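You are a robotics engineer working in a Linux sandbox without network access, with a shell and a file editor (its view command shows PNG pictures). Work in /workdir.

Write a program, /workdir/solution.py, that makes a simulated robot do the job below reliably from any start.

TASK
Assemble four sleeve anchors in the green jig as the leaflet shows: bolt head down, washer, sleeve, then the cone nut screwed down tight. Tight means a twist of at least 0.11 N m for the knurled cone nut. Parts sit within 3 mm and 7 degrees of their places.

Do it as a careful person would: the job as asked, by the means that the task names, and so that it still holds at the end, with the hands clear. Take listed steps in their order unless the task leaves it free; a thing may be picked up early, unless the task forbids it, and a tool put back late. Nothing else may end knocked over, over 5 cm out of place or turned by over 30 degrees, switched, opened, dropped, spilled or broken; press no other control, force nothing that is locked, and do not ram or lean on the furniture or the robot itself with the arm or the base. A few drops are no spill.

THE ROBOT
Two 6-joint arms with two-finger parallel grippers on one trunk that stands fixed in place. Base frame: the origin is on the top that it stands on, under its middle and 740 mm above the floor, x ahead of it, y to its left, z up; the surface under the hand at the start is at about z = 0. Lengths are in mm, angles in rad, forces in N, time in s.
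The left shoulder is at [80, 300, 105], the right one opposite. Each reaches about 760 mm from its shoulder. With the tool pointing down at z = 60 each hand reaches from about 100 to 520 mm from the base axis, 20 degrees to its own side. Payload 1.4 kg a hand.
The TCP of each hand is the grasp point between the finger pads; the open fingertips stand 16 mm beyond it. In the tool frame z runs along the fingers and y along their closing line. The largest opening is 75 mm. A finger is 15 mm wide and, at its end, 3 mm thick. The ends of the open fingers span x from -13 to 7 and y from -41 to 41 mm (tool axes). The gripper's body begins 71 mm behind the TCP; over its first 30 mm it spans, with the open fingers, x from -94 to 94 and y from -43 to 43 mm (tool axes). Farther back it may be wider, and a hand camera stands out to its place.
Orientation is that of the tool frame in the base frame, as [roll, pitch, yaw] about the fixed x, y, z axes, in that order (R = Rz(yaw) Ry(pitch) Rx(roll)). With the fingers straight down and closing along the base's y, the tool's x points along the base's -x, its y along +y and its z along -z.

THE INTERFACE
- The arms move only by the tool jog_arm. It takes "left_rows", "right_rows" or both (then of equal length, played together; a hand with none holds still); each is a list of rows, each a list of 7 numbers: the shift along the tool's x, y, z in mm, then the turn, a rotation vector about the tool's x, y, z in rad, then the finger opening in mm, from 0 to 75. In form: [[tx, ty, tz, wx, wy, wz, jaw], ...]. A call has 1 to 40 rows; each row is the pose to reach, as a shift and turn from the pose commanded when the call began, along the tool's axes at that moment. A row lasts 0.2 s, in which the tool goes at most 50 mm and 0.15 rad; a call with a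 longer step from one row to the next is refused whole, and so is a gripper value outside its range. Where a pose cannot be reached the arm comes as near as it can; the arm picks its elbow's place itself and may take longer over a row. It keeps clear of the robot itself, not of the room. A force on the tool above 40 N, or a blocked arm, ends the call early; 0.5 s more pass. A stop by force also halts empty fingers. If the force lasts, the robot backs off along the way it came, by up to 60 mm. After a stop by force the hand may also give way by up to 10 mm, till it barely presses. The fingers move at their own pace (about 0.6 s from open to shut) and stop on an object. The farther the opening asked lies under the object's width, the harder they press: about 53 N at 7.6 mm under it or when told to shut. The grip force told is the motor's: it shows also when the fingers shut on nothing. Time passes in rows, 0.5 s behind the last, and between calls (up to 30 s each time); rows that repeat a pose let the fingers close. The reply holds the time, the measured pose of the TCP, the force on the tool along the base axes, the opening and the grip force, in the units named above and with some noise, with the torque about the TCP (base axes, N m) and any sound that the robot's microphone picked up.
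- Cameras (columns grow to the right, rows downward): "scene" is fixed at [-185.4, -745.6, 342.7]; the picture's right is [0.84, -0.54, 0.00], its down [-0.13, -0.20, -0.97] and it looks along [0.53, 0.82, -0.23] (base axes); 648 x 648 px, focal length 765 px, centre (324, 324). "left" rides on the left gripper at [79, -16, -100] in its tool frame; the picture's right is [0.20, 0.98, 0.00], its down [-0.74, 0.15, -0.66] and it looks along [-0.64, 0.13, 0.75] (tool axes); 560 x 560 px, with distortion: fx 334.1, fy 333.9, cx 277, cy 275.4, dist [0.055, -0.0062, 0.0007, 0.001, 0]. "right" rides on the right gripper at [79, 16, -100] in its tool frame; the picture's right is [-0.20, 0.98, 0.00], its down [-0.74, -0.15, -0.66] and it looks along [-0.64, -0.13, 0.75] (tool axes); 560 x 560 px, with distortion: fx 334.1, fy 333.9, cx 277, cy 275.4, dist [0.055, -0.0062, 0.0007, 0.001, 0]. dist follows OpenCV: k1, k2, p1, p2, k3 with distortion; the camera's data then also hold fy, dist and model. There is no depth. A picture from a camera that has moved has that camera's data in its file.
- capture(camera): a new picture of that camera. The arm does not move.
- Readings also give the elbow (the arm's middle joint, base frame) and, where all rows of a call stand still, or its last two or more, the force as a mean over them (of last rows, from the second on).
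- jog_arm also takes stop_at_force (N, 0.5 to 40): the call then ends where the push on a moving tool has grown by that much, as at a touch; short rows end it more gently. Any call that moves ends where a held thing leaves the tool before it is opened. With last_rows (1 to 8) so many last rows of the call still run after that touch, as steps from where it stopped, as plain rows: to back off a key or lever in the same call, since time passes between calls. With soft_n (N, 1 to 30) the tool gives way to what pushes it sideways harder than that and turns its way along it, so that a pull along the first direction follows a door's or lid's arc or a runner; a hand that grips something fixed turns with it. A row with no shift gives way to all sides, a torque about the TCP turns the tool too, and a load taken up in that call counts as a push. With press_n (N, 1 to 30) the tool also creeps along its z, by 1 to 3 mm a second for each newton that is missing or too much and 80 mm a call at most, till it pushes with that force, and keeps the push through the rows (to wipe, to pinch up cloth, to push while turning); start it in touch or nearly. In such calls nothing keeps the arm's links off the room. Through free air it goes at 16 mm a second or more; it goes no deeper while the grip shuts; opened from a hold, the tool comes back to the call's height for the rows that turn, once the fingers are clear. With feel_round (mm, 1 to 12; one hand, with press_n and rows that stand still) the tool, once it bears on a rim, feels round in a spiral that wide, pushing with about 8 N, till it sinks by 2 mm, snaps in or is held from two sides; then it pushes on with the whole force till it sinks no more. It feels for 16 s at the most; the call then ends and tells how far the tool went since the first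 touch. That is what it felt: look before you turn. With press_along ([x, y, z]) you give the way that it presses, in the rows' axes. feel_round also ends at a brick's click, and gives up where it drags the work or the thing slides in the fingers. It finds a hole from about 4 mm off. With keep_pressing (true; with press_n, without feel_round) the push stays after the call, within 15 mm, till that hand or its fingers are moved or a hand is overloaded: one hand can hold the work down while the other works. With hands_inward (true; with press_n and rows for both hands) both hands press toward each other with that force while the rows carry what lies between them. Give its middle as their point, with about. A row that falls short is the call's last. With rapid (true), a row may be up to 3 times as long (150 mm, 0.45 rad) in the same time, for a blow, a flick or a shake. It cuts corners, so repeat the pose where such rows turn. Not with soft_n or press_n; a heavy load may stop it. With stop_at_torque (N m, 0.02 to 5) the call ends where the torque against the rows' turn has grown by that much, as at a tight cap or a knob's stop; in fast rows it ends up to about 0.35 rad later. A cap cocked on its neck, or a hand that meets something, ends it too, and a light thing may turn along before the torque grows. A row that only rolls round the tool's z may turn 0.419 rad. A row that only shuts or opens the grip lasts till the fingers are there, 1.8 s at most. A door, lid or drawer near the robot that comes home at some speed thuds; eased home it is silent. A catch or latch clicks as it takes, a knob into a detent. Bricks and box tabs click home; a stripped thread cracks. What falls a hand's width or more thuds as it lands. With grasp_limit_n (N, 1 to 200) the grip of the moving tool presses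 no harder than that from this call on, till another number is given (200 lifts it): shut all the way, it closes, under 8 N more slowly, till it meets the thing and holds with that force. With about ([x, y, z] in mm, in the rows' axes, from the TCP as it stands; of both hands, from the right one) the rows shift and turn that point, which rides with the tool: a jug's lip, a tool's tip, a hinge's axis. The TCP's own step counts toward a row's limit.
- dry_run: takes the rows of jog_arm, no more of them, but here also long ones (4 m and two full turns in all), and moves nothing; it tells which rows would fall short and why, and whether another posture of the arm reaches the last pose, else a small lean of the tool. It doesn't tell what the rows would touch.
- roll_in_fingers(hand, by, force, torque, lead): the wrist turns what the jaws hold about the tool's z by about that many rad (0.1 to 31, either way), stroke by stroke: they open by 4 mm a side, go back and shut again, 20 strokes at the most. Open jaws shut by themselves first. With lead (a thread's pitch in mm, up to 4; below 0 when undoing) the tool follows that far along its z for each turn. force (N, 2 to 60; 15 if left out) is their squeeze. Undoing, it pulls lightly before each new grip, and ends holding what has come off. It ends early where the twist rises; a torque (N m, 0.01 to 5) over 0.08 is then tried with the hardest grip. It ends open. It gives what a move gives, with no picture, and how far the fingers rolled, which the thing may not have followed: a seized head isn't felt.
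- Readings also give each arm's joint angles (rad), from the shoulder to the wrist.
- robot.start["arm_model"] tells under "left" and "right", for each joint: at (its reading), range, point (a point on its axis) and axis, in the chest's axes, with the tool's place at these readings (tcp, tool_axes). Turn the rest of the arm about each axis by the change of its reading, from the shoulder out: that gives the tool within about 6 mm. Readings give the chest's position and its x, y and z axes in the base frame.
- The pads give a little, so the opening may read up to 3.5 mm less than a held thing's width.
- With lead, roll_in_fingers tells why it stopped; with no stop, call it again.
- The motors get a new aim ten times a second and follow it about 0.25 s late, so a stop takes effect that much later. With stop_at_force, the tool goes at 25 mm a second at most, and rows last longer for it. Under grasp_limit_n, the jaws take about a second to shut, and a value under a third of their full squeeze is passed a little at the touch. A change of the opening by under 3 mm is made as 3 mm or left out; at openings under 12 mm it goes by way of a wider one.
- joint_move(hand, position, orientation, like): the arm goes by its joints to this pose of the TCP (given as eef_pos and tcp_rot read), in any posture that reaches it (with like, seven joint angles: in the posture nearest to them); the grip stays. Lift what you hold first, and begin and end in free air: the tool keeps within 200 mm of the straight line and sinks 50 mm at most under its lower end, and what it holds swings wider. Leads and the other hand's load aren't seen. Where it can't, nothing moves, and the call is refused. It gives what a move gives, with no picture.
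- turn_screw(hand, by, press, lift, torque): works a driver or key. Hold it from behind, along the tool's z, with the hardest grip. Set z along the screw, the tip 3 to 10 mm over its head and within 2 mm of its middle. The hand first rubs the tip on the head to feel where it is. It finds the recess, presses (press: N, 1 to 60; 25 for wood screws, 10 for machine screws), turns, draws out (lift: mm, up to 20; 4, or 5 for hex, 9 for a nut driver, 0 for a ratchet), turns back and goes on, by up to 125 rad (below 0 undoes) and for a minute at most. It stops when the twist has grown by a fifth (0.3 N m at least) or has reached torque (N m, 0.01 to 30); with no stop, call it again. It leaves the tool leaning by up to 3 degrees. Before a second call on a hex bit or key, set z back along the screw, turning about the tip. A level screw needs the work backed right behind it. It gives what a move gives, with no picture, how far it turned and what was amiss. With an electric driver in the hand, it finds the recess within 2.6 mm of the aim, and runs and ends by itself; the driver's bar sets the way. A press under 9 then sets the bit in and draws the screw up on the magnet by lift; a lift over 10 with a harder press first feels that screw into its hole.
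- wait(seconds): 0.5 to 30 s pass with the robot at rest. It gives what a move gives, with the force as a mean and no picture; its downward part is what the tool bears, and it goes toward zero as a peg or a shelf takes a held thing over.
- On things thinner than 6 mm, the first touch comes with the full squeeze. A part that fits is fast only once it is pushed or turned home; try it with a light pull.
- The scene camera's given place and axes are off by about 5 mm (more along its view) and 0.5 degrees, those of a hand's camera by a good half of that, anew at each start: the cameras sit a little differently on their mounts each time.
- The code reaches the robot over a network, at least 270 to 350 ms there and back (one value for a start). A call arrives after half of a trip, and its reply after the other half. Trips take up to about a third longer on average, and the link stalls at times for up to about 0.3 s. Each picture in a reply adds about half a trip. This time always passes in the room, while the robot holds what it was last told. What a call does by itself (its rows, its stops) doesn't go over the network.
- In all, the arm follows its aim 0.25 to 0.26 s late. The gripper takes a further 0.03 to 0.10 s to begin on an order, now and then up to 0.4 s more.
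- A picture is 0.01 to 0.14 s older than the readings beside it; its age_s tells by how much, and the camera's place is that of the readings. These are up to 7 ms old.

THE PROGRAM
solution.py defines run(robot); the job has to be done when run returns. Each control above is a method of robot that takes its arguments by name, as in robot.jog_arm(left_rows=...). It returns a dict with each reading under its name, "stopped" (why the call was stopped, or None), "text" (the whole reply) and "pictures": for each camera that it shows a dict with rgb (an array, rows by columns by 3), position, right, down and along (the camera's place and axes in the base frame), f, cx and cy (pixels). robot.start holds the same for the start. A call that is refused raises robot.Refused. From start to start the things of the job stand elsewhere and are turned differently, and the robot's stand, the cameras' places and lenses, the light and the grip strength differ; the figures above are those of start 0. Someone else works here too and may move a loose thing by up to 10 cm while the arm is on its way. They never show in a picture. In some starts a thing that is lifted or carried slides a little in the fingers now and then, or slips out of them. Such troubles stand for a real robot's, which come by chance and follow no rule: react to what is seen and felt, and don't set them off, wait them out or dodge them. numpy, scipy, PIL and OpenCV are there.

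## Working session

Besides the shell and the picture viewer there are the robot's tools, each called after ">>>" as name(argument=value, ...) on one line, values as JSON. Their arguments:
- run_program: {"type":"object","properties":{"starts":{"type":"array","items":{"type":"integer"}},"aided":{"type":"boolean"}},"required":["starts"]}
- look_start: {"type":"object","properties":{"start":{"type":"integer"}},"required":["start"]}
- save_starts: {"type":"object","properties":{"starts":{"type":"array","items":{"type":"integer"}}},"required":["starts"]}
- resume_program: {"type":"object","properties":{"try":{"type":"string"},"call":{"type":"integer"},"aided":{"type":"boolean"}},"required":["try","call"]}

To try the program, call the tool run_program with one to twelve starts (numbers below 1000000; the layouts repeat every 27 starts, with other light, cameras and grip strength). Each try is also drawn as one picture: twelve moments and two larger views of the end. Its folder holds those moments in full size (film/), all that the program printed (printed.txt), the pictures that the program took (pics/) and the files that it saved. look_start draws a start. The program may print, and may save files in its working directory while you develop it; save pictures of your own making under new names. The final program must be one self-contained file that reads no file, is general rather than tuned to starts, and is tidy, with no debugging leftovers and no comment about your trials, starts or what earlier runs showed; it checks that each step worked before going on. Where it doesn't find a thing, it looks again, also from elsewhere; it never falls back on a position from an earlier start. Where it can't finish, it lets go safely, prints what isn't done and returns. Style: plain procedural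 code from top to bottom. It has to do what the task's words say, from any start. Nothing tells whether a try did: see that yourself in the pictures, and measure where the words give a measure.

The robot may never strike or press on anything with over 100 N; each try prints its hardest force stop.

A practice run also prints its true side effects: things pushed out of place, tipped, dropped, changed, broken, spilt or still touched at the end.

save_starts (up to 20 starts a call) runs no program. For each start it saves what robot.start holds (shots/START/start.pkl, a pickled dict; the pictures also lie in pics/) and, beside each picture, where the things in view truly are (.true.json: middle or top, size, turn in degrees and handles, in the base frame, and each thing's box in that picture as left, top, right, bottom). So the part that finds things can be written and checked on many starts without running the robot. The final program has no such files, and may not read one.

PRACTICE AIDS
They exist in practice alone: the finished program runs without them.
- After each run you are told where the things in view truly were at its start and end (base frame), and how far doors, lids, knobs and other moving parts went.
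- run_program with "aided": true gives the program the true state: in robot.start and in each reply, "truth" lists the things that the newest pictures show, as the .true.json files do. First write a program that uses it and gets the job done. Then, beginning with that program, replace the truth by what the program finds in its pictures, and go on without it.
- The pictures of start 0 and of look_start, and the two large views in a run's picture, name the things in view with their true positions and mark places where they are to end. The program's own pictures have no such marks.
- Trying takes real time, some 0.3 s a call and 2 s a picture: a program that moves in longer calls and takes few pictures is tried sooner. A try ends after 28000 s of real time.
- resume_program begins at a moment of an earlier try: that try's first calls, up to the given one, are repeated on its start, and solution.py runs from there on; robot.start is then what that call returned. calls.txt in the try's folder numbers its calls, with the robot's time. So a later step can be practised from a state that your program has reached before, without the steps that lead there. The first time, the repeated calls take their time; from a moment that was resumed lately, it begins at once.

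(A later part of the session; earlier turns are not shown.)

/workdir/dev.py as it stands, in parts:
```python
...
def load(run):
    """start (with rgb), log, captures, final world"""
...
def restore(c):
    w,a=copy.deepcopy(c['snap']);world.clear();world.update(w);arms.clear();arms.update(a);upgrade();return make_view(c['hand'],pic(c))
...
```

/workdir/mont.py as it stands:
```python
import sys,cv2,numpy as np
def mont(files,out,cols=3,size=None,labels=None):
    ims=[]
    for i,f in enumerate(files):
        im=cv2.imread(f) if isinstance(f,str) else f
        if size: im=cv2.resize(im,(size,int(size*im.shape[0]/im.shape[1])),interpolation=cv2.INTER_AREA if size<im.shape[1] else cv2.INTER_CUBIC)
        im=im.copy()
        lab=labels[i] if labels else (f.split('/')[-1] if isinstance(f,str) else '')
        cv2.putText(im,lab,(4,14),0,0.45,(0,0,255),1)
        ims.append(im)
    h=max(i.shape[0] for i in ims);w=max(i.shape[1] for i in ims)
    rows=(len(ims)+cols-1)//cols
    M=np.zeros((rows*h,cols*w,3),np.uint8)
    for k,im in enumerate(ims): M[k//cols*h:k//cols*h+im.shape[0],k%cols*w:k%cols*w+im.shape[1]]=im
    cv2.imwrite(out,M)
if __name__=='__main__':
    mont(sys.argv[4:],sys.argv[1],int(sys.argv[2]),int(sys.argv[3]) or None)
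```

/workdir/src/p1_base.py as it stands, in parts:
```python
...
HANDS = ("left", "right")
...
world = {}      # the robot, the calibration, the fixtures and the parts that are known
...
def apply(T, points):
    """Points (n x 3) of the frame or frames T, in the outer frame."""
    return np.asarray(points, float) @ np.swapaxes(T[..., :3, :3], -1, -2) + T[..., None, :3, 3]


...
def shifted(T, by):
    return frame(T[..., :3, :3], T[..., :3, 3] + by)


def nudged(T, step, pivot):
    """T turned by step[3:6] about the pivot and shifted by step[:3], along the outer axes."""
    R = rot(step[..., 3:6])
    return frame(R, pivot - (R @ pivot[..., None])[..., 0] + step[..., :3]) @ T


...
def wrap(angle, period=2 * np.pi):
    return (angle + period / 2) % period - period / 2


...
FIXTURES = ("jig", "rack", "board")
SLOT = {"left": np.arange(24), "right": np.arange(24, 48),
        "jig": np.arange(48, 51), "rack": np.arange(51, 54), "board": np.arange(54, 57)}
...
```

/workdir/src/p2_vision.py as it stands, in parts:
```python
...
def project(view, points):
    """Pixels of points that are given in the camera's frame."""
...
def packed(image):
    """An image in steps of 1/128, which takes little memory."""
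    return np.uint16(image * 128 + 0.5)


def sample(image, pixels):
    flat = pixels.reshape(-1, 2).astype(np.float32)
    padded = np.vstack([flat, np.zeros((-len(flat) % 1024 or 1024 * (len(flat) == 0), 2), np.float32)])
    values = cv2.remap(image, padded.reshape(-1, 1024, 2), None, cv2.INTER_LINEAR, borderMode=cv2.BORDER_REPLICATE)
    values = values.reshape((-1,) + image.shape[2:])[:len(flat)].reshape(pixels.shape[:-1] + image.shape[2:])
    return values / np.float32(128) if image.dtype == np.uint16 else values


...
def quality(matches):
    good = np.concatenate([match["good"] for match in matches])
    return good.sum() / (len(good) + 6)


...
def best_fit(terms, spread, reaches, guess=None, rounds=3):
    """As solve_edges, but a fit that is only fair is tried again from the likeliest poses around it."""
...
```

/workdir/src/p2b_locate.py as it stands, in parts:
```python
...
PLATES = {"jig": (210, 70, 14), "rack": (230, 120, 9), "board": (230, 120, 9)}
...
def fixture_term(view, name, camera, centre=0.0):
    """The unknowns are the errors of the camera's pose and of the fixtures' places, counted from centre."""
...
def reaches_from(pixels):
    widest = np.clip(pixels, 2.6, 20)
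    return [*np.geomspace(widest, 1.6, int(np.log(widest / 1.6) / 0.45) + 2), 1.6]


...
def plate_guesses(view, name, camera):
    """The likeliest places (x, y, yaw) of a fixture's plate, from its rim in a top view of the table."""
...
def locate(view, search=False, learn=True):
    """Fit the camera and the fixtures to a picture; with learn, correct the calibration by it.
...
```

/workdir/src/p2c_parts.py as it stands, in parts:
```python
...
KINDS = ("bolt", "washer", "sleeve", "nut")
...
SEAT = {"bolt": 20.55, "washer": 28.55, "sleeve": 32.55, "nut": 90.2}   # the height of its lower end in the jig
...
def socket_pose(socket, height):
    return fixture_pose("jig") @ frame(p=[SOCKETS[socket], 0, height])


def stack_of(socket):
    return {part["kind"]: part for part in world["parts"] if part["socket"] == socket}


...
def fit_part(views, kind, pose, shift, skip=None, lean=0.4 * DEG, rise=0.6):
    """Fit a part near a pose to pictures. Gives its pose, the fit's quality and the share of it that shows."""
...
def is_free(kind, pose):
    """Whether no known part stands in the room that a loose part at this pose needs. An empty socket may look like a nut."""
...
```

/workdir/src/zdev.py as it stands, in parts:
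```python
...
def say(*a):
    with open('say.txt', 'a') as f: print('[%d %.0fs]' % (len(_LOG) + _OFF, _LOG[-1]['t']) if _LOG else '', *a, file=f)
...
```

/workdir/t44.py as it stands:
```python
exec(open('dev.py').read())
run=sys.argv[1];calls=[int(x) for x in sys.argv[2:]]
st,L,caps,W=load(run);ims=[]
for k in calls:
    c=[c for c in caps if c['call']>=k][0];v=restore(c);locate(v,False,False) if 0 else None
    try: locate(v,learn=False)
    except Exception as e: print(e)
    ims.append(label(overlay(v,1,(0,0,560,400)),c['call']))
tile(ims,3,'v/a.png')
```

```bash
cd /workdir && export OMP_NUM_THREADS=1; python t44.py 019_start22 129 134 136 475 534 540; grep -n "TROUBLE\|INJECT\|stray\|doubt\|TAKE\|PUT\|SEAT" runs/019_start3/say.txt | cut -c1-110 | awk 'NR>14' | grep -v "doubt .* 0\.[1-4][0-9]* [0-9]" | head -120
```

```text
28:[249 872s] TAKE left bolt [274. 241.  53.] pitch 0 rating 1.98 
33:[255 886s] SEAT left bolt 0 1.77
39:[256 891s] TROUBLE the bolt has left the fingers 
62:[261 897s] stray bolt 0.72 2.1 -0.05 [287.  66.   8.]
63:[265 913s] doubt nut 0.54 3.5 -0.44 [244.  17.  31.]
64:[265 913s] TAKE left bolt [260. 297.  52.] pitch 0 rating 1.98 
69:[271 928s] SEAT left bolt 0 1.75
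76:[282 943s] TAKE left bolt [245. 352.  52.] pitch 0 rating 1.98 
81:[288 954s] SEAT left bolt 1 1.79
88:[299 971s] TAKE left bolt [230. 407.  52.] pitch 0 rating 1.98 
93:[305 984s] SEAT left bolt 2 1.78
100:[316 1001s] TAKE left bolt [287.  65.   8.] pitch 110 rating 1.84 relay
106:[324 1016s] PUT left bolt [230. 100.   8.] 90 1.84
110:[331 1027s] TAKE right bolt [231. 100.   8.] pitch -53 rating 1.46 relay
117:[341 1052s] PUT right bolt [200. 110.  40.] 0 1.55
121:[348 1065s] TAKE left bolt [199. 111.  40.] pitch 8 rating 1.14 
127:[357 1089s] SEAT left bolt 3 1.06
134:[368 1103s] TAKE left washer [213. 225.  23.] pitch 0 rating 1.67 
140:[377 1120s] SEAT left washer 0 1.71
141:[377 1120s] INJECT washer 3 11
142:[378 1126s] TROUBLE the washer has left the fingers 
161:[385 1145s] TAKE left washer [198. 281.  23.] pitch 0 rating 1.79 
167:[395 1167s] SEAT left washer 0 1.82
177:[406 1185s] TAKE left washer [183. 335.  23.] pitch 0 rating 1.67 
184:[416 1202s] SEAT left washer 1 1.69
192:[426 1223s] TAKE left washer [169. 390.  23.] pitch 0 rating 1.67 
198:[435 1243s] SEAT left washer 2 1.66
206:[444 1262s] TROUBLE no washer can be taken 
222:[450 1275s] TROUBLE no washer can be taken 
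237:[455 1286s] TROUBLE no washer can be taken 
257:[460 1295s] stray washer 0.8 1.8 1.0 [217. 150.   2.]
258:[477 1364s] doubt nut 0.66 3.9 1.0 [ 192. -168.   22.]
259:[491 1423s] doubt nut 0.68 3.8 1.0 [ 194. -246.   22.]
260:[491 1423s] TAKE left washer [216. 149.   2.] pitch 0 rating 1.82 
266:[501 1447s] SEAT left washer 3 1.87
267:[501 1447s] INJECT washer 4 7
268:[502 1453s] TROUBLE the washer has left the fingers 
288:[508 1466s] stray washer 0.87 1.9 1.0 [229.  60.   2.]
289:[508 1466s] TAKE right washer [229.  60.   2.] pitch -8 rating 1.33 
294:[516 1487s] SEAT right washer 3 2.01
303:[526 1506s] TAKE right sleeve [ 281. -176.   29.] pitch 8 rating 1.88 
309:[534 1521s] SEAT right sleeve 0 1.84
315:[535 1525s] TROUBLE the sleeve has left the fingers 
334:[544 1547s] doubt sleeve 0.6 2.5 0.0 [214. -58.   9.]
468:[633 1864s] TAKE right sleeve [ 278. -247.   29.] pitch 16 rating 1.98 
474:[642 1885s] SEAT right sleeve 0 1.87
475:[642 1885s] INJECT sleeve 11 20
476:[643 1893s] TROUBLE the sleeve has left the fingers 
493:[648 1903s] stray sleeve 0.75 2.0 1.0 [ 207. -108.   41.]
495:[652 1918s] TAKE right sleeve [ 207. -108.   41.] pitch 16 rating 1.98 
501:[659 1932s] TROUBLE the sleeve has left the fingers 
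518:[665 1945s] stray sleeve 0.79 1.5 1.0 [ 208. -106.   41.]
519:[665 1945s] TAKE right sleeve [ 208. -106.   41.] pitch 8 rating 1.98 
525:[673 1965s] SEAT right sleeve 0 2.05
534:[683 1982s] TAKE left sleeve [ 110. -122.    9.] pitch -45 rating 1.6 relay
540:[692 2007s] PUT left sleeve [140.  90.  29.] 0 1.89
544:[699 2022s] TAKE right sleeve [139.  89.  29.] pitch 8 rating 1.88 
551:[709 2046s] SEAT right sleeve 1 1.93
561:[720 2063s] TAKE right sleeve [ 271. -338.   11.] pitch -55 rating 1.95 relay
567:[728 2081s] PUT right sleeve [ 320. -310.   29.] 0 1.96
571:[735 2094s] TAKE right sleeve [ 321. -308.   29.] pitch 8 rating 1.88 
577:[743 2111s] SEAT right sleeve 2 1.66
587:[754 2128s] TROUBLE no sleeve can be taken 
599:[760 2145s] TROUBLE no sleeve can be taken 
610:[765 2153s] TROUBLE no sleeve can be taken 
622:[783 2205s] doubt sleeve 0.66 3.1 0.0 [213. -51.   9.]
623:[783 2205s] TAKE right sleeve [213. -51.   9.] pitch -180 rating 1.15 relay
629:[791 2230s] PUT right sleeve [230. 100.   9.] 90 1.82
633:[798 2243s] TAKE left sleeve [228. 101.   9.] pitch -56 rating 1.94 relay
639:[807 2268s] PUT left sleeve [250. 140.  29.] 0 1.87
641:[808 2271s] TROUBLE the sleeve has left the fingers 
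651:[828 2324s] doubt sleeve 0.57 3.0 0.0 [310. 127.   9.]
652:[828 2324s] TAKE left sleeve [310. 127.   9.] pitch -90 rating 1.91 relay
658:[836 2346s] PUT left sleeve [180. 160.   9.] 90 1.91
659:[836 2346s] INJECT sleeve 6 25
660:[837 2356s] TROUBLE the sleeve has left the fingers 
671:[845 2370s] stray sleeve 0.82 2.6 0.0 [329. 143.   8.]
672:[845 2370s] TAKE right sleeve [329. 143.   9.] pitch -51 rating 1.63 relay
679:[855 2394s] PUT right sleeve [ 370. -240.   29.] 0 1.97
683:[862 2411s] TAKE right sleeve [ 370. -239.   29.] pitch 16 rating 1.98 
689:[870 2427s] SEAT right sleeve 3 2.17
690:[870 2427s] INJECT sleeve 12 20
691:[871 2430s] TROUBLE the sleeve has left the fingers 
701:[881 2457s] doubt sleeve 0.61 4.1 0.0 [ 413. -187.    9.]
702:[881 2457s] TAKE right sleeve [ 413. -187.    9.] pitch -56 rating 1.97 relay
708:[889 2473s] PUT right sleeve [ 350. -190.   29.] 0 1.97
712:[896 2487s] TAKE right sleeve [ 350. -189.   29.] pitch 16 rating 1.98 
718:[904 2502s] SEAT right sleeve 3 2.08
727:[914 2520s] TAKE right nut [ 277. -118.   10.] pitch 0 rating 1.19 
733:[922 2536s] SEAT right nut 0 1.88
774:[1001 2749s] TAKE right nut [ 194. -247.   22.] pitch 0 rating 1.61 
780:[1010 2770s] SEAT right nut 1 1.86
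813:[1071 2955s] TAKE right nut [ 207. -318.    9.] pitch 56 rating 1.73 relay
819:[1080 2976s] PUT right nut [ 320. -210.   10.] 0 1.93
823:[1087 2990s] TAKE right nut [ 324. -210.   10.] pitch 0 rating 1.97 
829:[1095 3005s] SEAT right nut 2 1.86
887:[1197 3247s] TAKE right nut [ 100. -508.    9.] pitch 61 rating 1.72 relay
890:[1202 3261s] TROUBLE the nut points the other way 
910:[1223 3339s] doubt nut 0.55 2.3 0.65 [ 138. -292.   16.]
911:[1223 3339s] TROUBLE no nut can be taken 
952:[1259 3486s] doubt nut 0.76 2.7 1.0 [ 192. -168.   22.]
953:[1259 3486s] TAKE right nut [ 192. -168.   22.] pitch 0 rating 0.82 relay
959:[1266 3505s] TROUBLE the nut has left the fingers 
970:[1296 3603s] doubt nut 0.78 2.8 1.0 [ 193. -167.   21.]
971:[1296 3603s] TAKE right nut [ 193. -167.   21.] pitch -20 rating 0.54 relay
977:[1304 3624s] PUT right nut [130. 140.  10.] 0 1.87
981:[1310 3635s] TAKE left nut [131. 140.  10.] pitch 8 rating 1.98 
988:[1320 3659s] SEAT left nut 3 2.56
```

View /workdir/v/a.png

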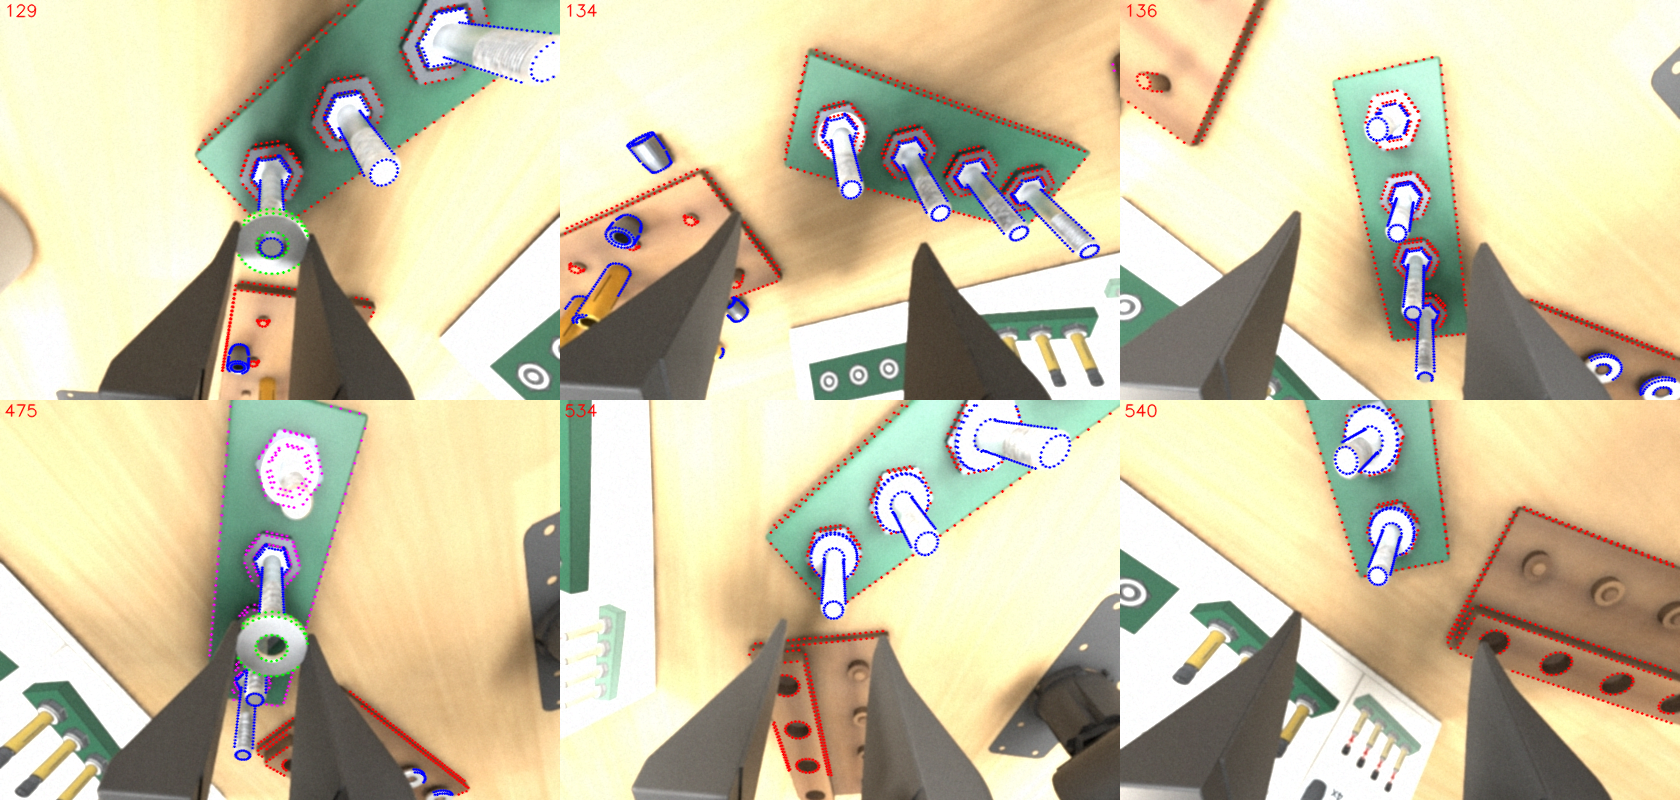

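```bash
cd /workdir && export OMP_NUM_THREADS=1; grep -v "usual" runs/019_start3/say.txt | cut -c1-700 | head -22; sed -n '316,345p' runs/019_start3/say.txt | grep -v "usual\|0.0 0.0" | cut -c1-200;  sed -n '143,162p' runs/019_start3/say.txt | grep -v "0.0 0.0"| cut -c1-200; sed -n '887,890p;953,959p' runs/019_start3/say.txt | cut -c1-200
```

```text
[101 265s] stray sleeve 0.74 2.6 0.0 [ 111. -122.    9.]
[106 308s] doubt sleeve 0.53 3.6 1.0 [ 281. -176.   29.]
[110 321s] doubt nut 0.59 3.6 1.0 [ 278. -118.   10.]
[114 334s] doubt nut 0.34 3.0 -0.0 [ 141. -559.    9.]
[118 358s] doubt sleeve 0.55 4.0 1.0 [ 278. -246.   29.]
[122 370s] doubt nut 0.64 4.2 -0.0 [ 208. -319.    9.]
[126 383s] doubt nut 0.6 3.7 -0.0 [  99. -507.    9.]
[130 408s] doubt sleeve 0.57 2.9 0.03 [ 271. -338.   11.]
[134 419s] doubt nut 0.65 3.6 1.0 [ 195. -247.   21.]
[138 436s] doubt nut 0.67 3.4 1.0 [ 193. -168.   22.]
[142 454s] doubt nut 0.37 4.0 0.0 [ 237. -202.    9.]
[202 717s] doubt nut 0.41 4.1 0.54 [ 141. -531.   12.]
[230 809s] doubt nut 0.32 4.0 -0.0 [ 144. -675.    9.]
[237 834s] doubt nut 0.33 4.2 -0.0 [122. 661.   9.]
[249 872s] survey 41 [172.45  -0.1    0.14 221.75 315.98  -1.31   0.     0.     0.  ] [('bolt', 230.0, 407.0, 52.0), ('bolt', 245.0, 352.0, 52.0), ('bolt', 260.0, 296.0, 52.0), ('bolt', 274.0, 241.0, 53.0), ('washer', 213.0, 225.0, 23.0), ('washer', 183.0, 335.0, 23.0), ('washer', 198.0, 280.0, 23.0), ('washer', 168.0, 390.0, 23.0), ('sleeve', 111.0, -122.0, 9.0), ('sleeve', 281.0, -176.0, 29.0), ('nut', 278.0, -118.0, 10.0), ('sleeve', 278.0, -246.0, 29.0), ('nut', 208.0, -319.0, 9.0), ('nut', 99.0, -507.0, 9.0), ('sleeve', 271.0, -338.0, 11.0)]
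[249 872s] TAKE left bolt [274. 241.  53.] pitch 0 rating 1.98 
[251 880s] check bolt ['rack'] [] [ 0.31 -0.03  0.06] 0.72 0.62
[252 883s] settle 0 [-1.03 -0.41  1.16]
[253 884s] shut 10.7 [-0.34  0.09  0.69] [ 0.9 -0.3 -0.2]
[255 886s] grip [-0.39 -0.11 -0.44] [ 0.17 -0.4   0.15] 0.83 open 10.7
[255 886s] SEAT left bolt 0 1.77
[256 891s] STOPPED stopped in row 15 (left hand): the held thing left the tool; the commanded pose is now the measured one
[540 1536s] stock sleeve None [ 110. -123.    9.] 0.73 1.13
[540 1536s] stock washer 1 [147.  -3.  31.] 0.71 1.51
[540 1536s] sits washer [0.04 0.58 0.71] 0.6 0.72 1.51
[540 1536s] stock washer 2 [196.   3.  31.] 0.69 1.5
[540 1536s] sits washer [-0.36 -0.11  0.35] 0.6 0.7 1.5
[540 1536s] stock washer 3 [246.  11.  31.] 0.61 1.46
[540 1536s] sits washer [-0.06  0.49  0.96] 0.6 0.64 1.46
[544 1547s] doubt sleeve 0.6 2.5 0.0 [214. -58.   9.]
[385 1145s] stock sleeve None [ 110. -122.    9.] 0.77 1.93
[385 1145s] stock bolt 2 [197.   3.  61.] 0.69 1.59
[385 1145s] sits bolt [-0.22 -0.04  0.27] 0.2 0.69 1.59
[385 1145s] stock bolt 1 [147.  -4.  61.] 0.67 2.1
[385 1145s] sits bolt [ 0.03 -0.21  0.57] 0.2 0.66 2.1
[385 1145s] stock bolt 0 [ 98. -10.  61.] 0.65 1.74
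[385 1145s] sits bolt [0.1  0.17 0.86] 0.3 0.65 1.74
[385 1145s] stock bolt 3 [246.  11.  61.] 0.7 0.79
[385 1145s] TAKE left washer [198. 281.  23.] pitch 0 rating 1.79 
[388 1157s] check washer ['rack'] [] [-0.08 -0.09  0.02] 0.77 0.9
[1197 3247s] TAKE right nut [ 100. -508.    9.] pitch 61 rating 1.72 relay
[1200 3260s] check nut [] [] [-0.69  3.09  0.01] 0.47 0.72
[1202 3261s] check nut [] [] [-10.17 -13.26  -0.03] 0.51 0.66
[1202 3261s] TROUBLE the nut points the other way 
[1259 3486s] TAKE right nut [ 192. -168.   22.] pitch 0 rating 0.82 relay
[1261 3496s] check nut ['jig', 'board'] ['rack'] [-0.02  0.01 -0.02] 0.62 0.71
[1263 3498s] check nut ['jig', 'board'] ['rack'] [-0.01  0.37 -0.  ] 0.59 0.71
[1264 3502s] settle 0 [0.1  0.18 0.14]
[1265 3503s] shut 17.8 [ 0.3  -0.52 -0.24] [-1.3  0.2  0. ]
[1266 3505s] STOPPED stopped in row 6 (right hand): the held thing left the tool; the commanded pose is now the measured one
[1266 3505s] TROUBLE the nut has left the fingers 
```

```bash
cd /workdir && export OMP_NUM_THREADS=1; for r in runs/019_*; do echo $r $(grep survey $r/say.txt | cut -c1-30) $(grep -c INJECT $r/say.txt) inj $(grep -c "left the fingers" $r/say.txt) left $(grep -c CRASH $r/say.txt) crash $(grep -c "head turned" $r/say.txt); done; python t44.py 019_start3 1202 24 28 384 544 1259
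```

```text
runs/019_start11 [29 75s] survey 12 [190.93 190 3 inj 3 left 0 crash 0
runs/019_start17 [32 101s] survey 13 [ 207.25 2 inj 4 left 0 crash 0
runs/019_start2 [36 123s] survey 13 [ 204. 5 inj 4 left 0 crash 0
runs/019_start20 [28 77s] survey 12 [ 269.65 2 inj 2 left 0 crash 0
runs/019_start21 [26 67s] survey 12 [ 259.28 5 inj 5 left 0 crash 0
runs/019_start22 [38 135s] survey 13 [ 251.18 3 inj 1 left 0 crash 0
runs/019_start24 [26 73s] survey 11 [ 212.02 1 5 inj 4 left 0 crash 0
runs/019_start25 [26 61s] survey 12 [ 182.24 1 0 inj 0 left 0 crash 0
runs/019_start26 [26 62s] survey 12 [ 267.01 1 5 inj 3 left 0 crash 0
runs/019_start3 [249 872s] survey 41 [172.45 5 inj 10 left 0 crash 0
```

View /workdir/v/a.png

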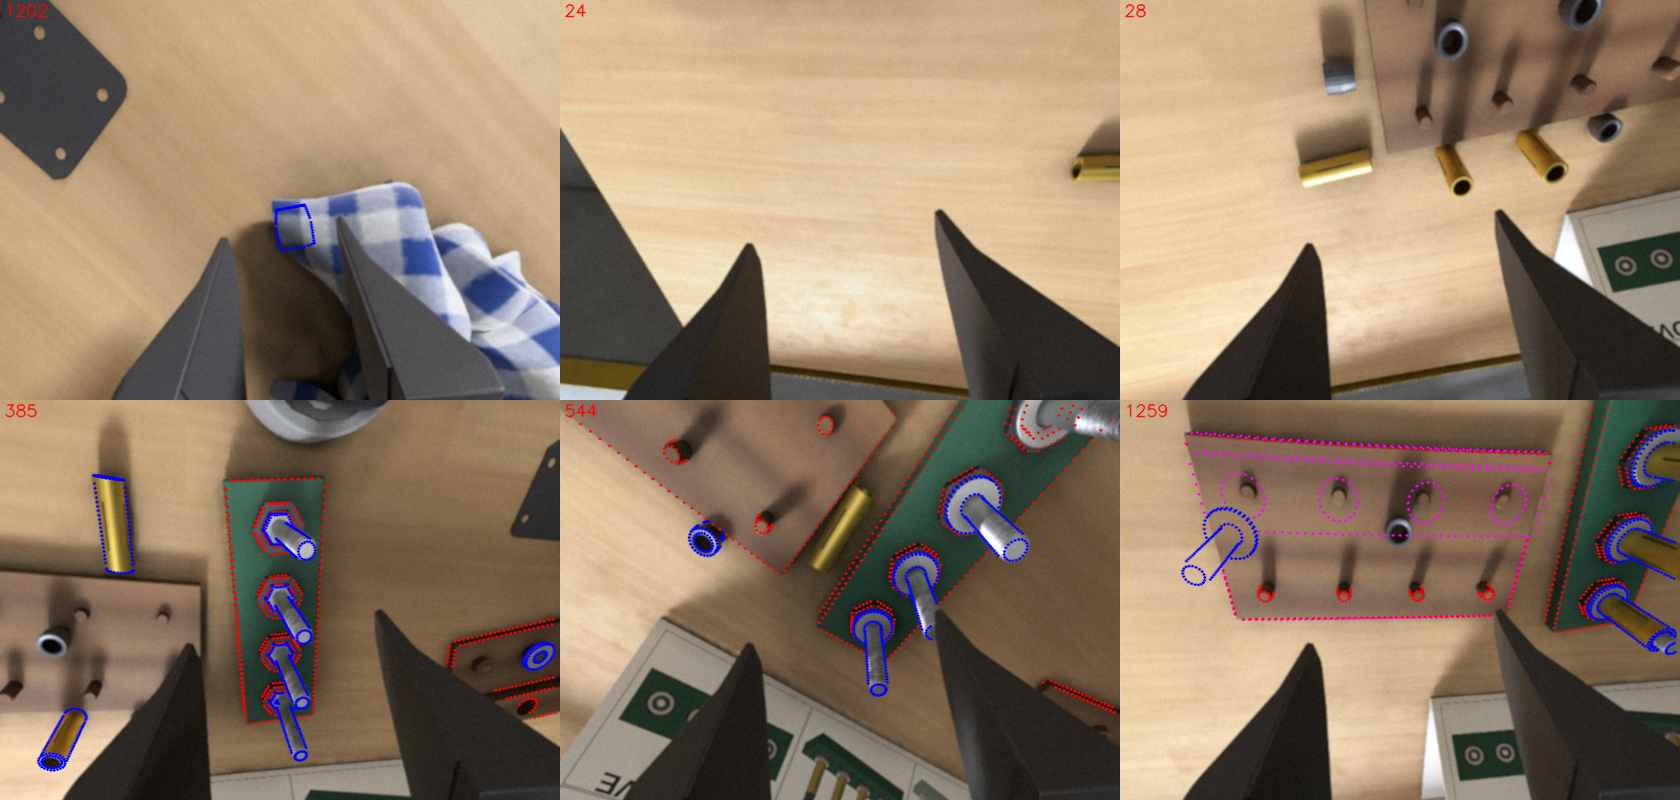

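```bash
cd /workdir && export OMP_NUM_THREADS=1; cat > t50.py <<'EOF'
exec(open('dev.py').read())
run=sys.argv[1];a,b=int(sys.argv[2]),int(sys.argv[3])
st,L,caps,W=load(run)
_bf=best_fit
def sf(view, names, camera, fit):
    for place in plate_guesses(view, names[0], nudged(camera, fit["step"], camera[:3, 3])):
        if any(np.linalg.norm(place[:2] - world["state"][SLOT[other]][:2]) < 80 for other in fit["names"]): continue
        out=[]
        for name, turn in [(name, turn) for name in names for turn in (0, np.pi)][:1 if "jig" in names else 4]:
            slots, loose, centre = SLOT[name] - 42, fit["posterior"].copy(), fit["step"].copy()
            loose[slots], loose[:, slots] = 0, 0
            loose[slots, slots] = np.array([60, 60, 0.5]) ** 2
            centre[slots] = place + [0, 0, turn] - world["state"][SLOT[name]]
            centre[slots[2]] = wrap(centre[slots[2]], np.pi if name == "jig" else 2 * np.pi)
            step, _, (match,) = best_fit([fixture_term(view, name, camera, centre)], loose, reaches_from(20))
            rim = match["points"][match["good"] > 0.4, :2] / PLATES[name][:2] * 2
            ends, sides = ((rim > 0.97).sum(0) >= 4) * 1 + ((rim < -0.97).sum(0) >= 4)
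            out.append('%s %.2f n%d e%d s%d'%(name,quality([match]),len(match['good']),ends,sides))
        if max(float(o.split()[1]) for o in out)>0.4: print('   ',place,out)
    return None
search_fixture=sf
for c in caps:
    if a<=c['call']<=b:
        v=restore(c);print(c['call'],c['hand'],sorted(world['found']),world['state'][48:].round(1));f=locate(v,True,False);print('     fit',f['names'],np.round(f['qualities'],2))
EOF
python t50.py 019_start3 1 40
```

```text
3 left [] [0. 0. 0. 0. 0. 0. 0. 0. 0.]
    [297.15 318.46   1.88] ['rack 0.46 n389 e1 s2', 'rack 0.40 n312 e2 s1', 'board 0.41 n284 e2 s2', 'board 0.40 n283 e2 s2']
    [228.15 300.46   1.83] ['rack 0.44 n274 e2 s2', 'rack 0.84 n285 e2 s1', 'board 0.53 n236 e2 s2', 'board 0.58 n230 e2 s2']
     fit [] []
5 left ['rack'] [  0.    0.    0.  227.9 317.8  -1.3   0.    0.    0. ]
    [518.05 108.73   2.98] ['jig 0.44 n148 e1 s2']
     fit ['rack'] [0.83]
7 left ['rack'] [  0.    0.    0.  227.9 317.8  -1.3   0.    0.    0. ]
     fit ['rack'] [0.88]
9 left ['rack'] [  0.    0.    0.  226.9 319.3  -1.3   0.    0.    0. ]
     fit ['rack'] [0.87]
11 left ['rack'] [  0.    0.    0.  226.9 319.2  -1.3   0.    0.    0. ]
    [181.04   2.88   0.16] ['jig 0.93 n197 e1 s2']
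     fit ['rack'] [0.85]
13 left ['jig', 'rack'] [177.    2.7   0.1 224.3 318.8  -1.3   0.    0.    0. ]
    [ 193.1  -167.92    1.57] ['rack 0.35 n321 e1 s2', 'rack 0.40 n332 e2 s2', 'board 0.43 n263 e2 s2', 'board 0.33 n263 e1 s2']
     fit ['jig'] [0.86]
15 left ['jig', 'rack'] [177.1   3.    0.1 223.8 319.3  -1.3   0.    0.    0. ]
     fit ['jig', 'rack'] [0.85 0.84]
17 left ['jig', 'rack'] [178.    3.8   0.1 224.2 319.9  -1.3   0.    0.    0. ]
    [ 213.19 -166.23    1.62] ['rack 0.54 n218 e1 s2', 'rack 0.48 n291 e1 s2', 'board 0.68 n190 e1 s2', 'board 0.81 n190 e1 s2']
     fit ['jig', 'rack'] [0.82 0.89]
20 right ['jig', 'rack'] [178.5   3.9   0.2 224.  320.3  -1.3   0.    0.    0. ]
    [ 205.78 -183.63    1.52] ['rack 0.44 n236 e1 s2', 'rack 0.50 n335 e1 s2', 'board 0.59 n204 e1 s2', 'board 0.68 n203 e1 s2']
     fit [] []
22 right ['jig', 'rack'] [178.5   3.9   0.2 224.  320.3  -1.3   0.    0.    0. ]
    [ 207.57 -177.28    1.52] ['rack 0.40 n331 e2 s2', 'rack 0.38 n309 e1 s1', 'board 0.60 n265 e2 s2', 'board 0.68 n265 e2 s2']
    [ 219.57 -132.28    1.57] ['rack 0.36 n276 e2 s2', 'rack 0.34 n296 e1 s1', 'board 0.40 n231 e2 s2', 'board 0.55 n213 e1 s2']
     fit ['jig'] [0.8]
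24 right ['jig', 'rack'] [177.5   1.3   0.1 224.5 317.5  -1.3   0.    0.    0. ]
    [ 383.75 -925.88    1.57] ['rack 0.33 n147 e1 s1', 'rack 0.32 n148 e1 s1', 'board 0.39 n119 e1 s1', 'board 0.41 n115 e1 s1']
     fit [] []
26 right ['jig', 'rack'] [177.5   1.3   0.1 224.5 317.5  -1.3   0.    0.    0. ]
     fit [] []
28 right ['jig', 'rack'] [177.5   1.3   0.1 224.5 317.5  -1.3   0.    0.    0. ]
     fit [] []
30 right ['jig', 'rack'] [177.5   1.3   0.1 224.5 317.5  -1.3   0.    0.    0. ]
    [ 206.27 -176.43    1.52] ['rack 0.43 n303 e2 s2', 'rack 0.47 n345 e1 s2', 'board 0.58 n245 e2 s2', 'board 0.67 n245 e2 s2']
     fit [] []
32 right ['jig', 'rack'] [177.5   1.3   0.1 224.5 317.5  -1.3   0.    0.    0. ]
    [ 220.46 -135.      1.62] ['rack 0.38 n418 e1 s2', 'rack 0.37 n370 e1 s1', 'board 0.52 n293 e1 s2', 'board 0.58 n292 e1 s2']
     fit ['jig'] [0.76]
35 left ['jig', 'rack'] [174.    0.8   0.1 222.7 316.7  -1.3   0.    0.    0. ]
    [ 209.64 -170.46    1.57] ['rack 0.72 n98 e1 s1', 'rack 0.43 n261 e1 s1', 'board 0.67 n143 e1 s1', 'board 0.78 n132 e1 s1']
     fit ['jig', 'rack'] [0.81 0.87]
38 right ['jig', 'rack'] [174.    0.7   0.1 222.5 316.7  -1.3   0.    0.    0. ]
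    [ 221.57 -134.17    1.62] ['rack 0.40 n430 e2 s2', 'rack 0.23 n368 e1 s1', 'board 0.50 n297 e1 s2', 'board 0.58 n296 e1 s2']
     fit ['jig'] [0.74]
```

```bash
cd /workdir && export OMP_NUM_THREADS=1; cat > t51.py <<'EOF'
import re,glob,sys,numpy as np,collections
for r in sorted(sum([glob.glob('runs/%s_*'%x) for x in sys.argv[1:]],[])):
    hand=None;kind=None;D=collections.defaultdict(list)
    for l in open(r+'/say.txt'):
        w=l.split()
        if len(w)<4: continue
        if w[2] in('TAKE','SEAT','PUT'): hand,kind=w[3],w[4]
        if w[2]=='SCREW': hand=w[3]
        if w[2]=='TROUBLE': hand=None
        if hand is None: continue
        if w[2]=='check' and float(w[-1])>0.5: D['c'+w[3][0],hand[0]].append(float(w[-2]))
        if w[2]=='sits': D['s'+w[3][0],hand[0]].append(float(w[-2]))
        if w[2]=='grip': D['g'+kind[0],hand[0]].append(float(w[-3]))
    print(r[5:].ljust(12),' '.join('%s %2d/%2d'%(k,100*min(sum([D[k,h] for h in 'lr'],[]) or [0]),100*np.median(sum([D[k,h] for h in 'lr'],[]) or [0])) for k in [a+b for a in 'cgs' for b in 'bwsn']))
EOF
python t51.py 017 018 019
```

```text
017_start11  cb 76/79 cw 72/76 cs 75/82 cn 26/77 gb 70/82 gw 62/68 gs 72/76 gn 66/76 sb 79/80 sw 68/68 ss 75/79 sn 69/76
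017_start15  cb 73/76 cw 67/72 cs 74/84 cn 77/81 gb 67/73 gw 64/70 gs 68/76 gn 65/74 sb 73/76 sw 68/70 ss 72/81 sn 70/76
017_start19  cb 72/75 cw 70/76 cs 72/80 cn 74/80 gb 68/72 gw 64/71 gs 68/77 gn 65/74 sb 74/76 sw 71/72 ss 72/76 sn 62/82
017_start2   cb 77/77 cw 62/70 cs 60/73 cn 76/78 gb 69/75 gw 65/70 gs 64/74 gn 64/72 sb 74/77 sw 70/71 ss 73/77 sn 66/77
017_start3   cb 67/76 cw 68/75 cs 32/70 cn 64/67 gb 69/76 gw 68/74 gs 63/70 gn 56/70 sb 75/79 sw 70/70 ss 68/71 sn 26/64
017_start5   cb 74/76 cw 62/71 cs 71/80 cn 73/79 gb 63/72 gw 65/69 gs 64/70 gn 67/74 sb 76/77 sw 70/70 ss 70/74 sn 69/77
017_start7   cb 75/77 cw 64/75 cs 57/77 cn 56/78 gb 71/79 gw 67/71 gs 63/73 gn 60/72 sb 73/76 sw 70/71 ss 80/80 sn 71/77
017_start8   cb 75/79 cw 64/72 cs 64/77 cn 35/81 gb 66/73 gw 66/71 gs 67/76 gn 69/76 sb 74/77 sw 69/71 ss 76/77 sn 69/76
017_start9   cb 72/74 cw 57/65 cs 74/77 cn 66/77 gb 68/73 gw 62/67 gs 64/71 gn 64/69 sb 71/73 sw 71/73 ss 66/70 sn 65/72
018_start10  cb 65/79 cw 62/67 cs 50/80 cn 75/80 gb 50/76 gw 67/73 gs 63/72 gn 71/77 sb 78/79 sw 71/71 ss 75/77 sn 71/78
018_start12  cb 79/81 cw 75/76 cs 67/81 cn 69/78 gb 75/80 gw 71/74 gs 68/76 gn 64/75 sb 80/81 sw 70/70 ss 74/80 sn 61/76
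018_start13  cb 77/77 cw 73/77 cs 69/82 cn 77/83 gb 71/80 gw 68/74 gs 64/69 gn 71/77 sb 77/79 sw 70/71 ss 70/75 sn 67/81
018_start14  cb 70/70 cw 61/71 cs 72/80 cn 64/75 gb 66/70 gw 56/66 gs 61/70 gn 63/69 sb 70/75 sw 69/70 ss 64/76 sn 68/73
018_start16  cb 73/75 cw 65/73 cs 70/79 cn 18/77 gb 75/79 gw 61/70 gs 67/71 gn 64/74 sb 76/77 sw 71/71 ss 68/77 sn 71/77
018_start17  cb 41/56 cw  0/ 0 cs  0/ 0 cn  0/ 0 gb 77/77 gw  0/ 0 gs  0/ 0 gn  0/ 0 sb  0/ 0 sw  0/ 0 ss  0/ 0 sn  0/ 0
018_start18  cb 68/71 cw 57/64 cs 77/81 cn 32/79 gb 60/69 gw 61/65 gs 63/78 gn 67/77 sb 70/74 sw 68/71 ss 71/73 sn 61/72
018_start20  cb 67/72 cw 68/74 cs  0/ 0 cn  0/ 0 gb 67/74 gw 62/69 gs  0/ 0 gn  0/ 0 sb 71/76 sw 69/71 ss  0/ 0 sn  0/ 0
018_start21  cb 72/78 cw 66/74 cs 76/81 cn 52/69 gb 73/78 gw 68/73 gs 68/77 gn 64/71 sb 79/79 sw 72/73 ss 76/78 sn 71/78
018_start23  cb 66/68 cw 52/64 cs 69/76 cn 64/74 gb 64/68 gw 52/61 gs 64/72 gn 61/73 sb 67/69 sw 64/71 ss 72/78 sn 63/71
019_start11  cb 80/82 cw 73/77 cs 73/80 cn 63/77 gb 74/80 gw 63/73 gs 64/75 gn 66/76 sb 79/81 sw 69/69 ss 76/79 sn 69/75
019_start17  cb 66/77 cw 66/76 cs 69/80 cn 34/78 gb 67/76 gw 60/70 gs 63/70 gn 68/72 sb 76/77 sw 70/72 ss 71/74 sn 71/80
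019_start2   cb 74/78 cw 60/69 cs 59/71 cn 62/74 gb 70/78 gw 67/70 gs 59/72 gn 64/73 sb 77/77 sw 70/71 ss 72/78 sn 63/78
019_start20  cb 70/77 cw 64/73 cs 71/78 cn 10/82 gb 62/74 gw 66/71 gs 62/72 gn 67/76 sb 77/78 sw 70/72 ss 71/77 sn 69/76
019_start21  cb 78/78 cw 66/76 cs 72/78 cn 34/79 gb 66/79 gw 68/74 gs 69/76 gn 72/78 sb 76/78 sw 70/71 ss 80/81 sn 74/78
019_start22  cb 57/60 cw 54/60 cs 54/76 cn 65/71 gb 63/67 gw 47/61 gs 53/68 gn 63/73 sb 56/61 sw 40/57 ss 60/60 sn 65/74
019_start24  cb 74/74 cw 53/67 cs 69/79 cn 19/76 gb 65/72 gw 56/66 gs 67/73 gn 69/76 sb 75/79 sw 69/70 ss 75/76 sn 61/69
019_start25  cb 77/79 cw 69/76 cs 72/79 cn 78/82 gb 72/77 gw 69/73 gs 65/72 gn 72/75 sb 78/79 sw 68/71 ss 74/77 sn 75/80
019_start26  cb 73/74 cw 63/73 cs 66/79 cn 59/78 gb 64/68 gw 34/67 gs 64/70 gn 64/70 sb 73/75 sw 24/69 ss 73/74 sn 67/73
019_start3   cb 67/75 cw 69/75 cs 56/74 cn 47/67 gb 64/79 gw 61/71 gs 56/70 gn 56/70 sb 78/81 sw 66/71 ss 61/70 sn 57/67
```

```bash
cd /workdir && export OMP_NUM_THREADS=1; cat > t52.py <<'EOF'
exec(open('dev.py').read())
# per camera: blur, noise, saturation, fixture quality
seen=set()
for r in sorted(sum([glob.glob('runs/%s_*'%x) for x in sys.argv[1:]],[]),reverse=True):
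    run=r[5:];s=run.split('_')[1]
    if s in seen: continue
    seen.add(s);st,L,caps,W=load(run);out=run.ljust(12)
    for hand in HANDS:
        cs=[c for c in caps if c['hand']==hand and c['call']>40];cs=cs[::max(len(cs)//7,1)][:7];Q={n:[] for n in FIXTURES};B=[];N=[];S=[]
        for c in cs:
            v=restore(c);f=locate(v,False,False)
            for n,q in zip(f['names'],f['qualities']): Q[n].append(q)
            g=v['rgb'].astype(np.float32).mean(2);S.append((v['rgb'].min(2)>248).mean())
            d=v['rgb'].astype(np.float32);d=d-cv2.GaussianBlur(d,(0,0),1.0);N.append(1.48*np.median(np.abs(d[...,2])))
            a,b=(np.hypot(cv2.Sobel(x,-1,1,0),cv2.Sobel(x,-1,0,1)) for x in (g,cv2.GaussianBlur(g,(0,0),1.5)))
            top=b>np.percentile(b,99.5);rr=np.median(a[top]/b[top]);B.append(1.5/np.sqrt(max(rr*rr-1,.01)))
        out+=' | %s blur %.2f noise %.1f sat %.2f '%(hand[0],np.median(B or [0]),np.median(N or [0]),np.median(S or [0]))+' '.join('%2d'%(100*np.median(Q[n] or [0])) for n in FIXTURES)
    print(out,flush=True)
EOF
time python t52.py 017 018 019
```

```text
019_start3   | l blur 0.95 noise 1.5 sat 0.00 72 85 67 | r blur 1.36 noise 1.6 sat 0.00 64  0 66
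019_start26  | l blur 1.07 noise 1.1 sat 0.00 76 82 73 | r blur 0.81 noise 1.6 sat 0.00 84 77 76
019_start25  | l blur 0.96 noise 1.0 sat 0.00 78 90 64 | r blur 0.82 noise 1.5 sat 0.00 79 89 73
019_start24  | l blur 1.16 noise 1.4 sat 0.00 75 81 68 | r blur 0.86 noise 1.5 sat 0.01 72 84 69
019_start22  | l blur 1.12 noise 1.7 sat 0.15 68 78 72 | r blur 1.18 noise 1.5 sat 0.00 73 81 73
019_start21  | l blur 0.99 noise 0.8 sat 0.00 80 80 69 | r blur 1.17 noise 0.7 sat 0.00 81  0 67
019_start20  | l blur 1.10 noise 1.6 sat 0.00 81 79 63 | r blur 0.92 noise 0.8 sat 0.00 75 68 72
019_start2   | l blur 1.10 noise 1.4 sat 0.00 74 85 73 | r blur 1.38 noise 0.7 sat 0.00 66  0 68
019_start17  | l blur 1.07 noise 1.3 sat 0.00 76 85 70 | r blur 1.22 noise 1.0 sat 0.00 76 74 66
019_start11  | l blur 0.88 noise 1.5 sat 0.00 80 84 71 | r blur 1.11 noise 0.7 sat 0.00 69 64 70
018_start23  | l blur 1.32 noise 1.3 sat 0.00 73 76 64 | r blur 1.21 noise 1.7 sat 0.00 70 81 68
018_start18  | l blur 1.23 noise 2.0 sat 0.00 73 84 77 | r blur 0.91 noise 0.7 sat 0.00 77 92 72
018_start16  | l blur 1.09 noise 2.1 sat 0.00 75 90 68 | r blur 1.05 noise 1.0 sat 0.00 71 75 73
018_start14  | l blur 1.27 noise 0.7 sat 0.00 73 80 65 | r blur 1.20 noise 1.2 sat 0.00 78 76 72
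018_start13  | l blur 0.94 noise 0.8 sat 0.00 76 86 79 | r blur 0.86 noise 0.8 sat 0.00 72 84 74
018_start12  | l blur 0.85 noise 0.9 sat 0.00 77 85 72 | r blur 0.86 noise 1.6 sat 0.00 77 89 69
018_start10  | l blur 1.04 noise 1.5 sat 0.00 79 81 78 | r blur 0.84 noise 1.3 sat 0.00  0  0 75
017_start9   | l blur 1.21 noise 0.9 sat 0.00 71 80 64 | r blur 0.92 noise 1.9 sat 0.00 74 86 75
017_start8   | l blur 1.03 noise 0.8 sat 0.00 78 85 83 | r blur 1.02 noise 0.7 sat 0.00 62 58 77
017_start7   | l blur 1.05 noise 0.8 sat 0.00 80 88 73 | r blur 1.22 noise 1.0 sat 0.00 53 71 69
017_start5   | l blur 1.02 noise 1.5 sat 0.00 75 88 68 | r blur 1.14 noise 1.2 sat 0.00 71 81 71
017_start19  | l blur 1.13 noise 1.1 sat 0.00 77 86 71 | r blur 1.01 noise 1.0 sat 0.00 87 87 76
017_start15  | l blur 1.14 noise 0.7 sat 0.00 78 86 72 | r blur 0.97 noise 0.8 sat 0.00 76 89 65
real	0m56.927s
user	0m55.812s
sys	0m0.616s
```

```bash
cd /workdir && export OMP_NUM_THREADS=1; cat > t53.py <<'EOF'
exec(open('dev.py').read())
V=dict(k=0.,blown=0.)
_mv=make_view
def make_view(hand,picture):
    v=_mv(hand,picture)
    if V['k']:
        t=v['tone'].astype(np.float32)/128;t=t+V['k']*(t-cv2.GaussianBlur(t,(0,0),1.5));v['tone']=packed(np.clip(t,0,500))
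    v['white']=cv2.erode(v['rgb'].min(2),np.ones((3,3))).astype(np.float32)
    return v
_me=match_edges
def match_edges(view,form,T,screens,reach):
    m=_me(view,form,T,screens,reach)
    w=sample(view['white'],project(view,apply(T,m['points']))) if len(m['points']) else np.zeros(0)
    m['count']=np.maximum(1-V['blown']*np.clip((w-232)/14,0,1),m['good']);return m
def quality(ms): return sum(m['good'].sum() for m in ms)/(sum(m['count'].sum() for m in ms)+6)
for run,hand in [x.split(':') for x in sys.argv[2:]]:
    st,L,caps,W=load(run);cs=[c for c in caps if c['hand']==hand and c['call']>40 and c['snap'][0]['ceiling']==0];cs=cs[::max(len(cs)//30,1)]
    for var in eval(sys.argv[1]):
        V.update(k=var[0],blown=var[1]);P={};N={};F={};rng=np.random.default_rng(0)
        for c in cs:
            v=restore(c);f=locate(v,False,False)
            for n,q in zip(f['names'],f['qualities']): F.setdefault(n[0],[]).append(q)
            if not f['names']: continue
            for p in world['parts']:
                if p['pose'] is None or p['socket'] is not None and len(stack_of(p['socket']))>KINDS.index(p['kind'])+1: continue
                _,g,s=fit_part([v],p['kind'],p['pose'],1.5,p)
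                if s<0.6: continue
                P.setdefault(p['kind'][0],[]).append(g)
                if p['socket'] is None:
                    a=rng.uniform(0,7);k,T=p['kind'],shifted(p['pose'],np.array([np.cos(a),np.sin(a),0])*rng.uniform(25,45))
                    if not is_free(k,T): continue
                elif p['kind']!='nut': k=KINDS[KINDS.index(p['kind'])+1];T=socket_pose(p['socket'],SEAT[k])
                else: continue
                _,g,s=fit_part([v],k,T,2.0 if p['socket'] is None else .7)
                if s>0.6: N.setdefault(k[0],[]).append(g)
        print(run[4:],hand[0],var,' | '.join('%s %2d %2d /%2d %2d'%(k,*(100*np.percentile(P.get(k,[0]),[10,50])),*(100*np.percentile(N.get(k,[0]),[50,90]))) for k in 'bwsn'),' '.join('%s%2d'%(k,100*np.median(F[k])) for k in sorted(F)),flush=True)
EOF
(python t53.py "[(0,0),(0,.8),(.8,.8),(1.6,.8)]" 019_start22:left 019_start3:right > v/o1.txt &  python t53.py "[(0,0),(.8,.8),(1.6,.8)]" 018_start23:left 019_start25:right > v/o2.txt; wait); cat v/o1.txt v/o2.txt
```

```text
start22 l (0, 0) b 49 58 /18 25 | w 42 56 /16 22 | s 58 65 /16 31 | n 65 71 /15 31 b70 j66 r78
start22 l (0, 0.8) b 55 62 /18 25 | w 47 58 /17 23 | s 63 66 /25 38 | n 65 71 /15 32 b70 j70 r78
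start22 l (0.8, 0.8) b 59 64 /24 30 | w 56 62 /25 32 | s 63 68 /39 42 | n 68 73 /22 38 b71 j71 r80
start22 l (1.6, 0.8) b 62 67 /32 37 | w 56 65 /35 46 | s 64 68 /42 50 | n 69 73 /28 41 b71 j72 r80
start3 r (0, 0) b 60 67 /14 14 | w 52 58 /21 28 | s 63 70 /20 26 | n 52 63 /24 33 b69 j64 r76
start3 r (0, 0.8) b 60 67 /14 14 | w 52 58 /21 28 | s 63 70 /20 26 | n 52 63 /24 33 b69 j64 r76
start3 r (0.8, 0.8) b 64 71 /23 24 | w 53 60 /31 35 | s 65 72 /29 35 | n 56 66 /32 39 b71 j67 r78
start3 r (1.6, 0.8) b 65 72 /31 32 | w 54 62 /41 42 | s 66 72 /34 42 | n 59 68 /37 45 b71 j67 r78
start23 l (0, 0) b 65 68 /18 18 | w 58 66 /18 24 | s 64 71 /17 21 | n 60 69 /20 27 b58 j73 r77
start23 l (0.8, 0.8) b 67 69 /26 26 | w 61 67 /26 33 | s 64 72 /21 28 | n 63 71 /25 30 b63 j74 r75
start23 l (1.6, 0.8) b 68 71 /34 34 | w 61 68 /36 41 | s 65 73 /30 34 | n 63 72 /30 34 b63 j75 r75
start25 r (0, 0) b  0  0 / 0  0 | w 64 69 / 0  0 | s 72 76 /25 29 | n 73 80 /22 31 b72 j80 r89
start25 r (0.8, 0.8) b  0  0 / 0  0 | w 67 73 / 0  0 | s 74 78 /34 37 | n 73 81 /29 37 b75 j80 r90
start25 r (1.6, 0.8) b  0  0 / 0  0 | w 69 75 / 0  0 | s 74 78 /41 45 | n 73 81 /35 45 b76 j81 r91
```

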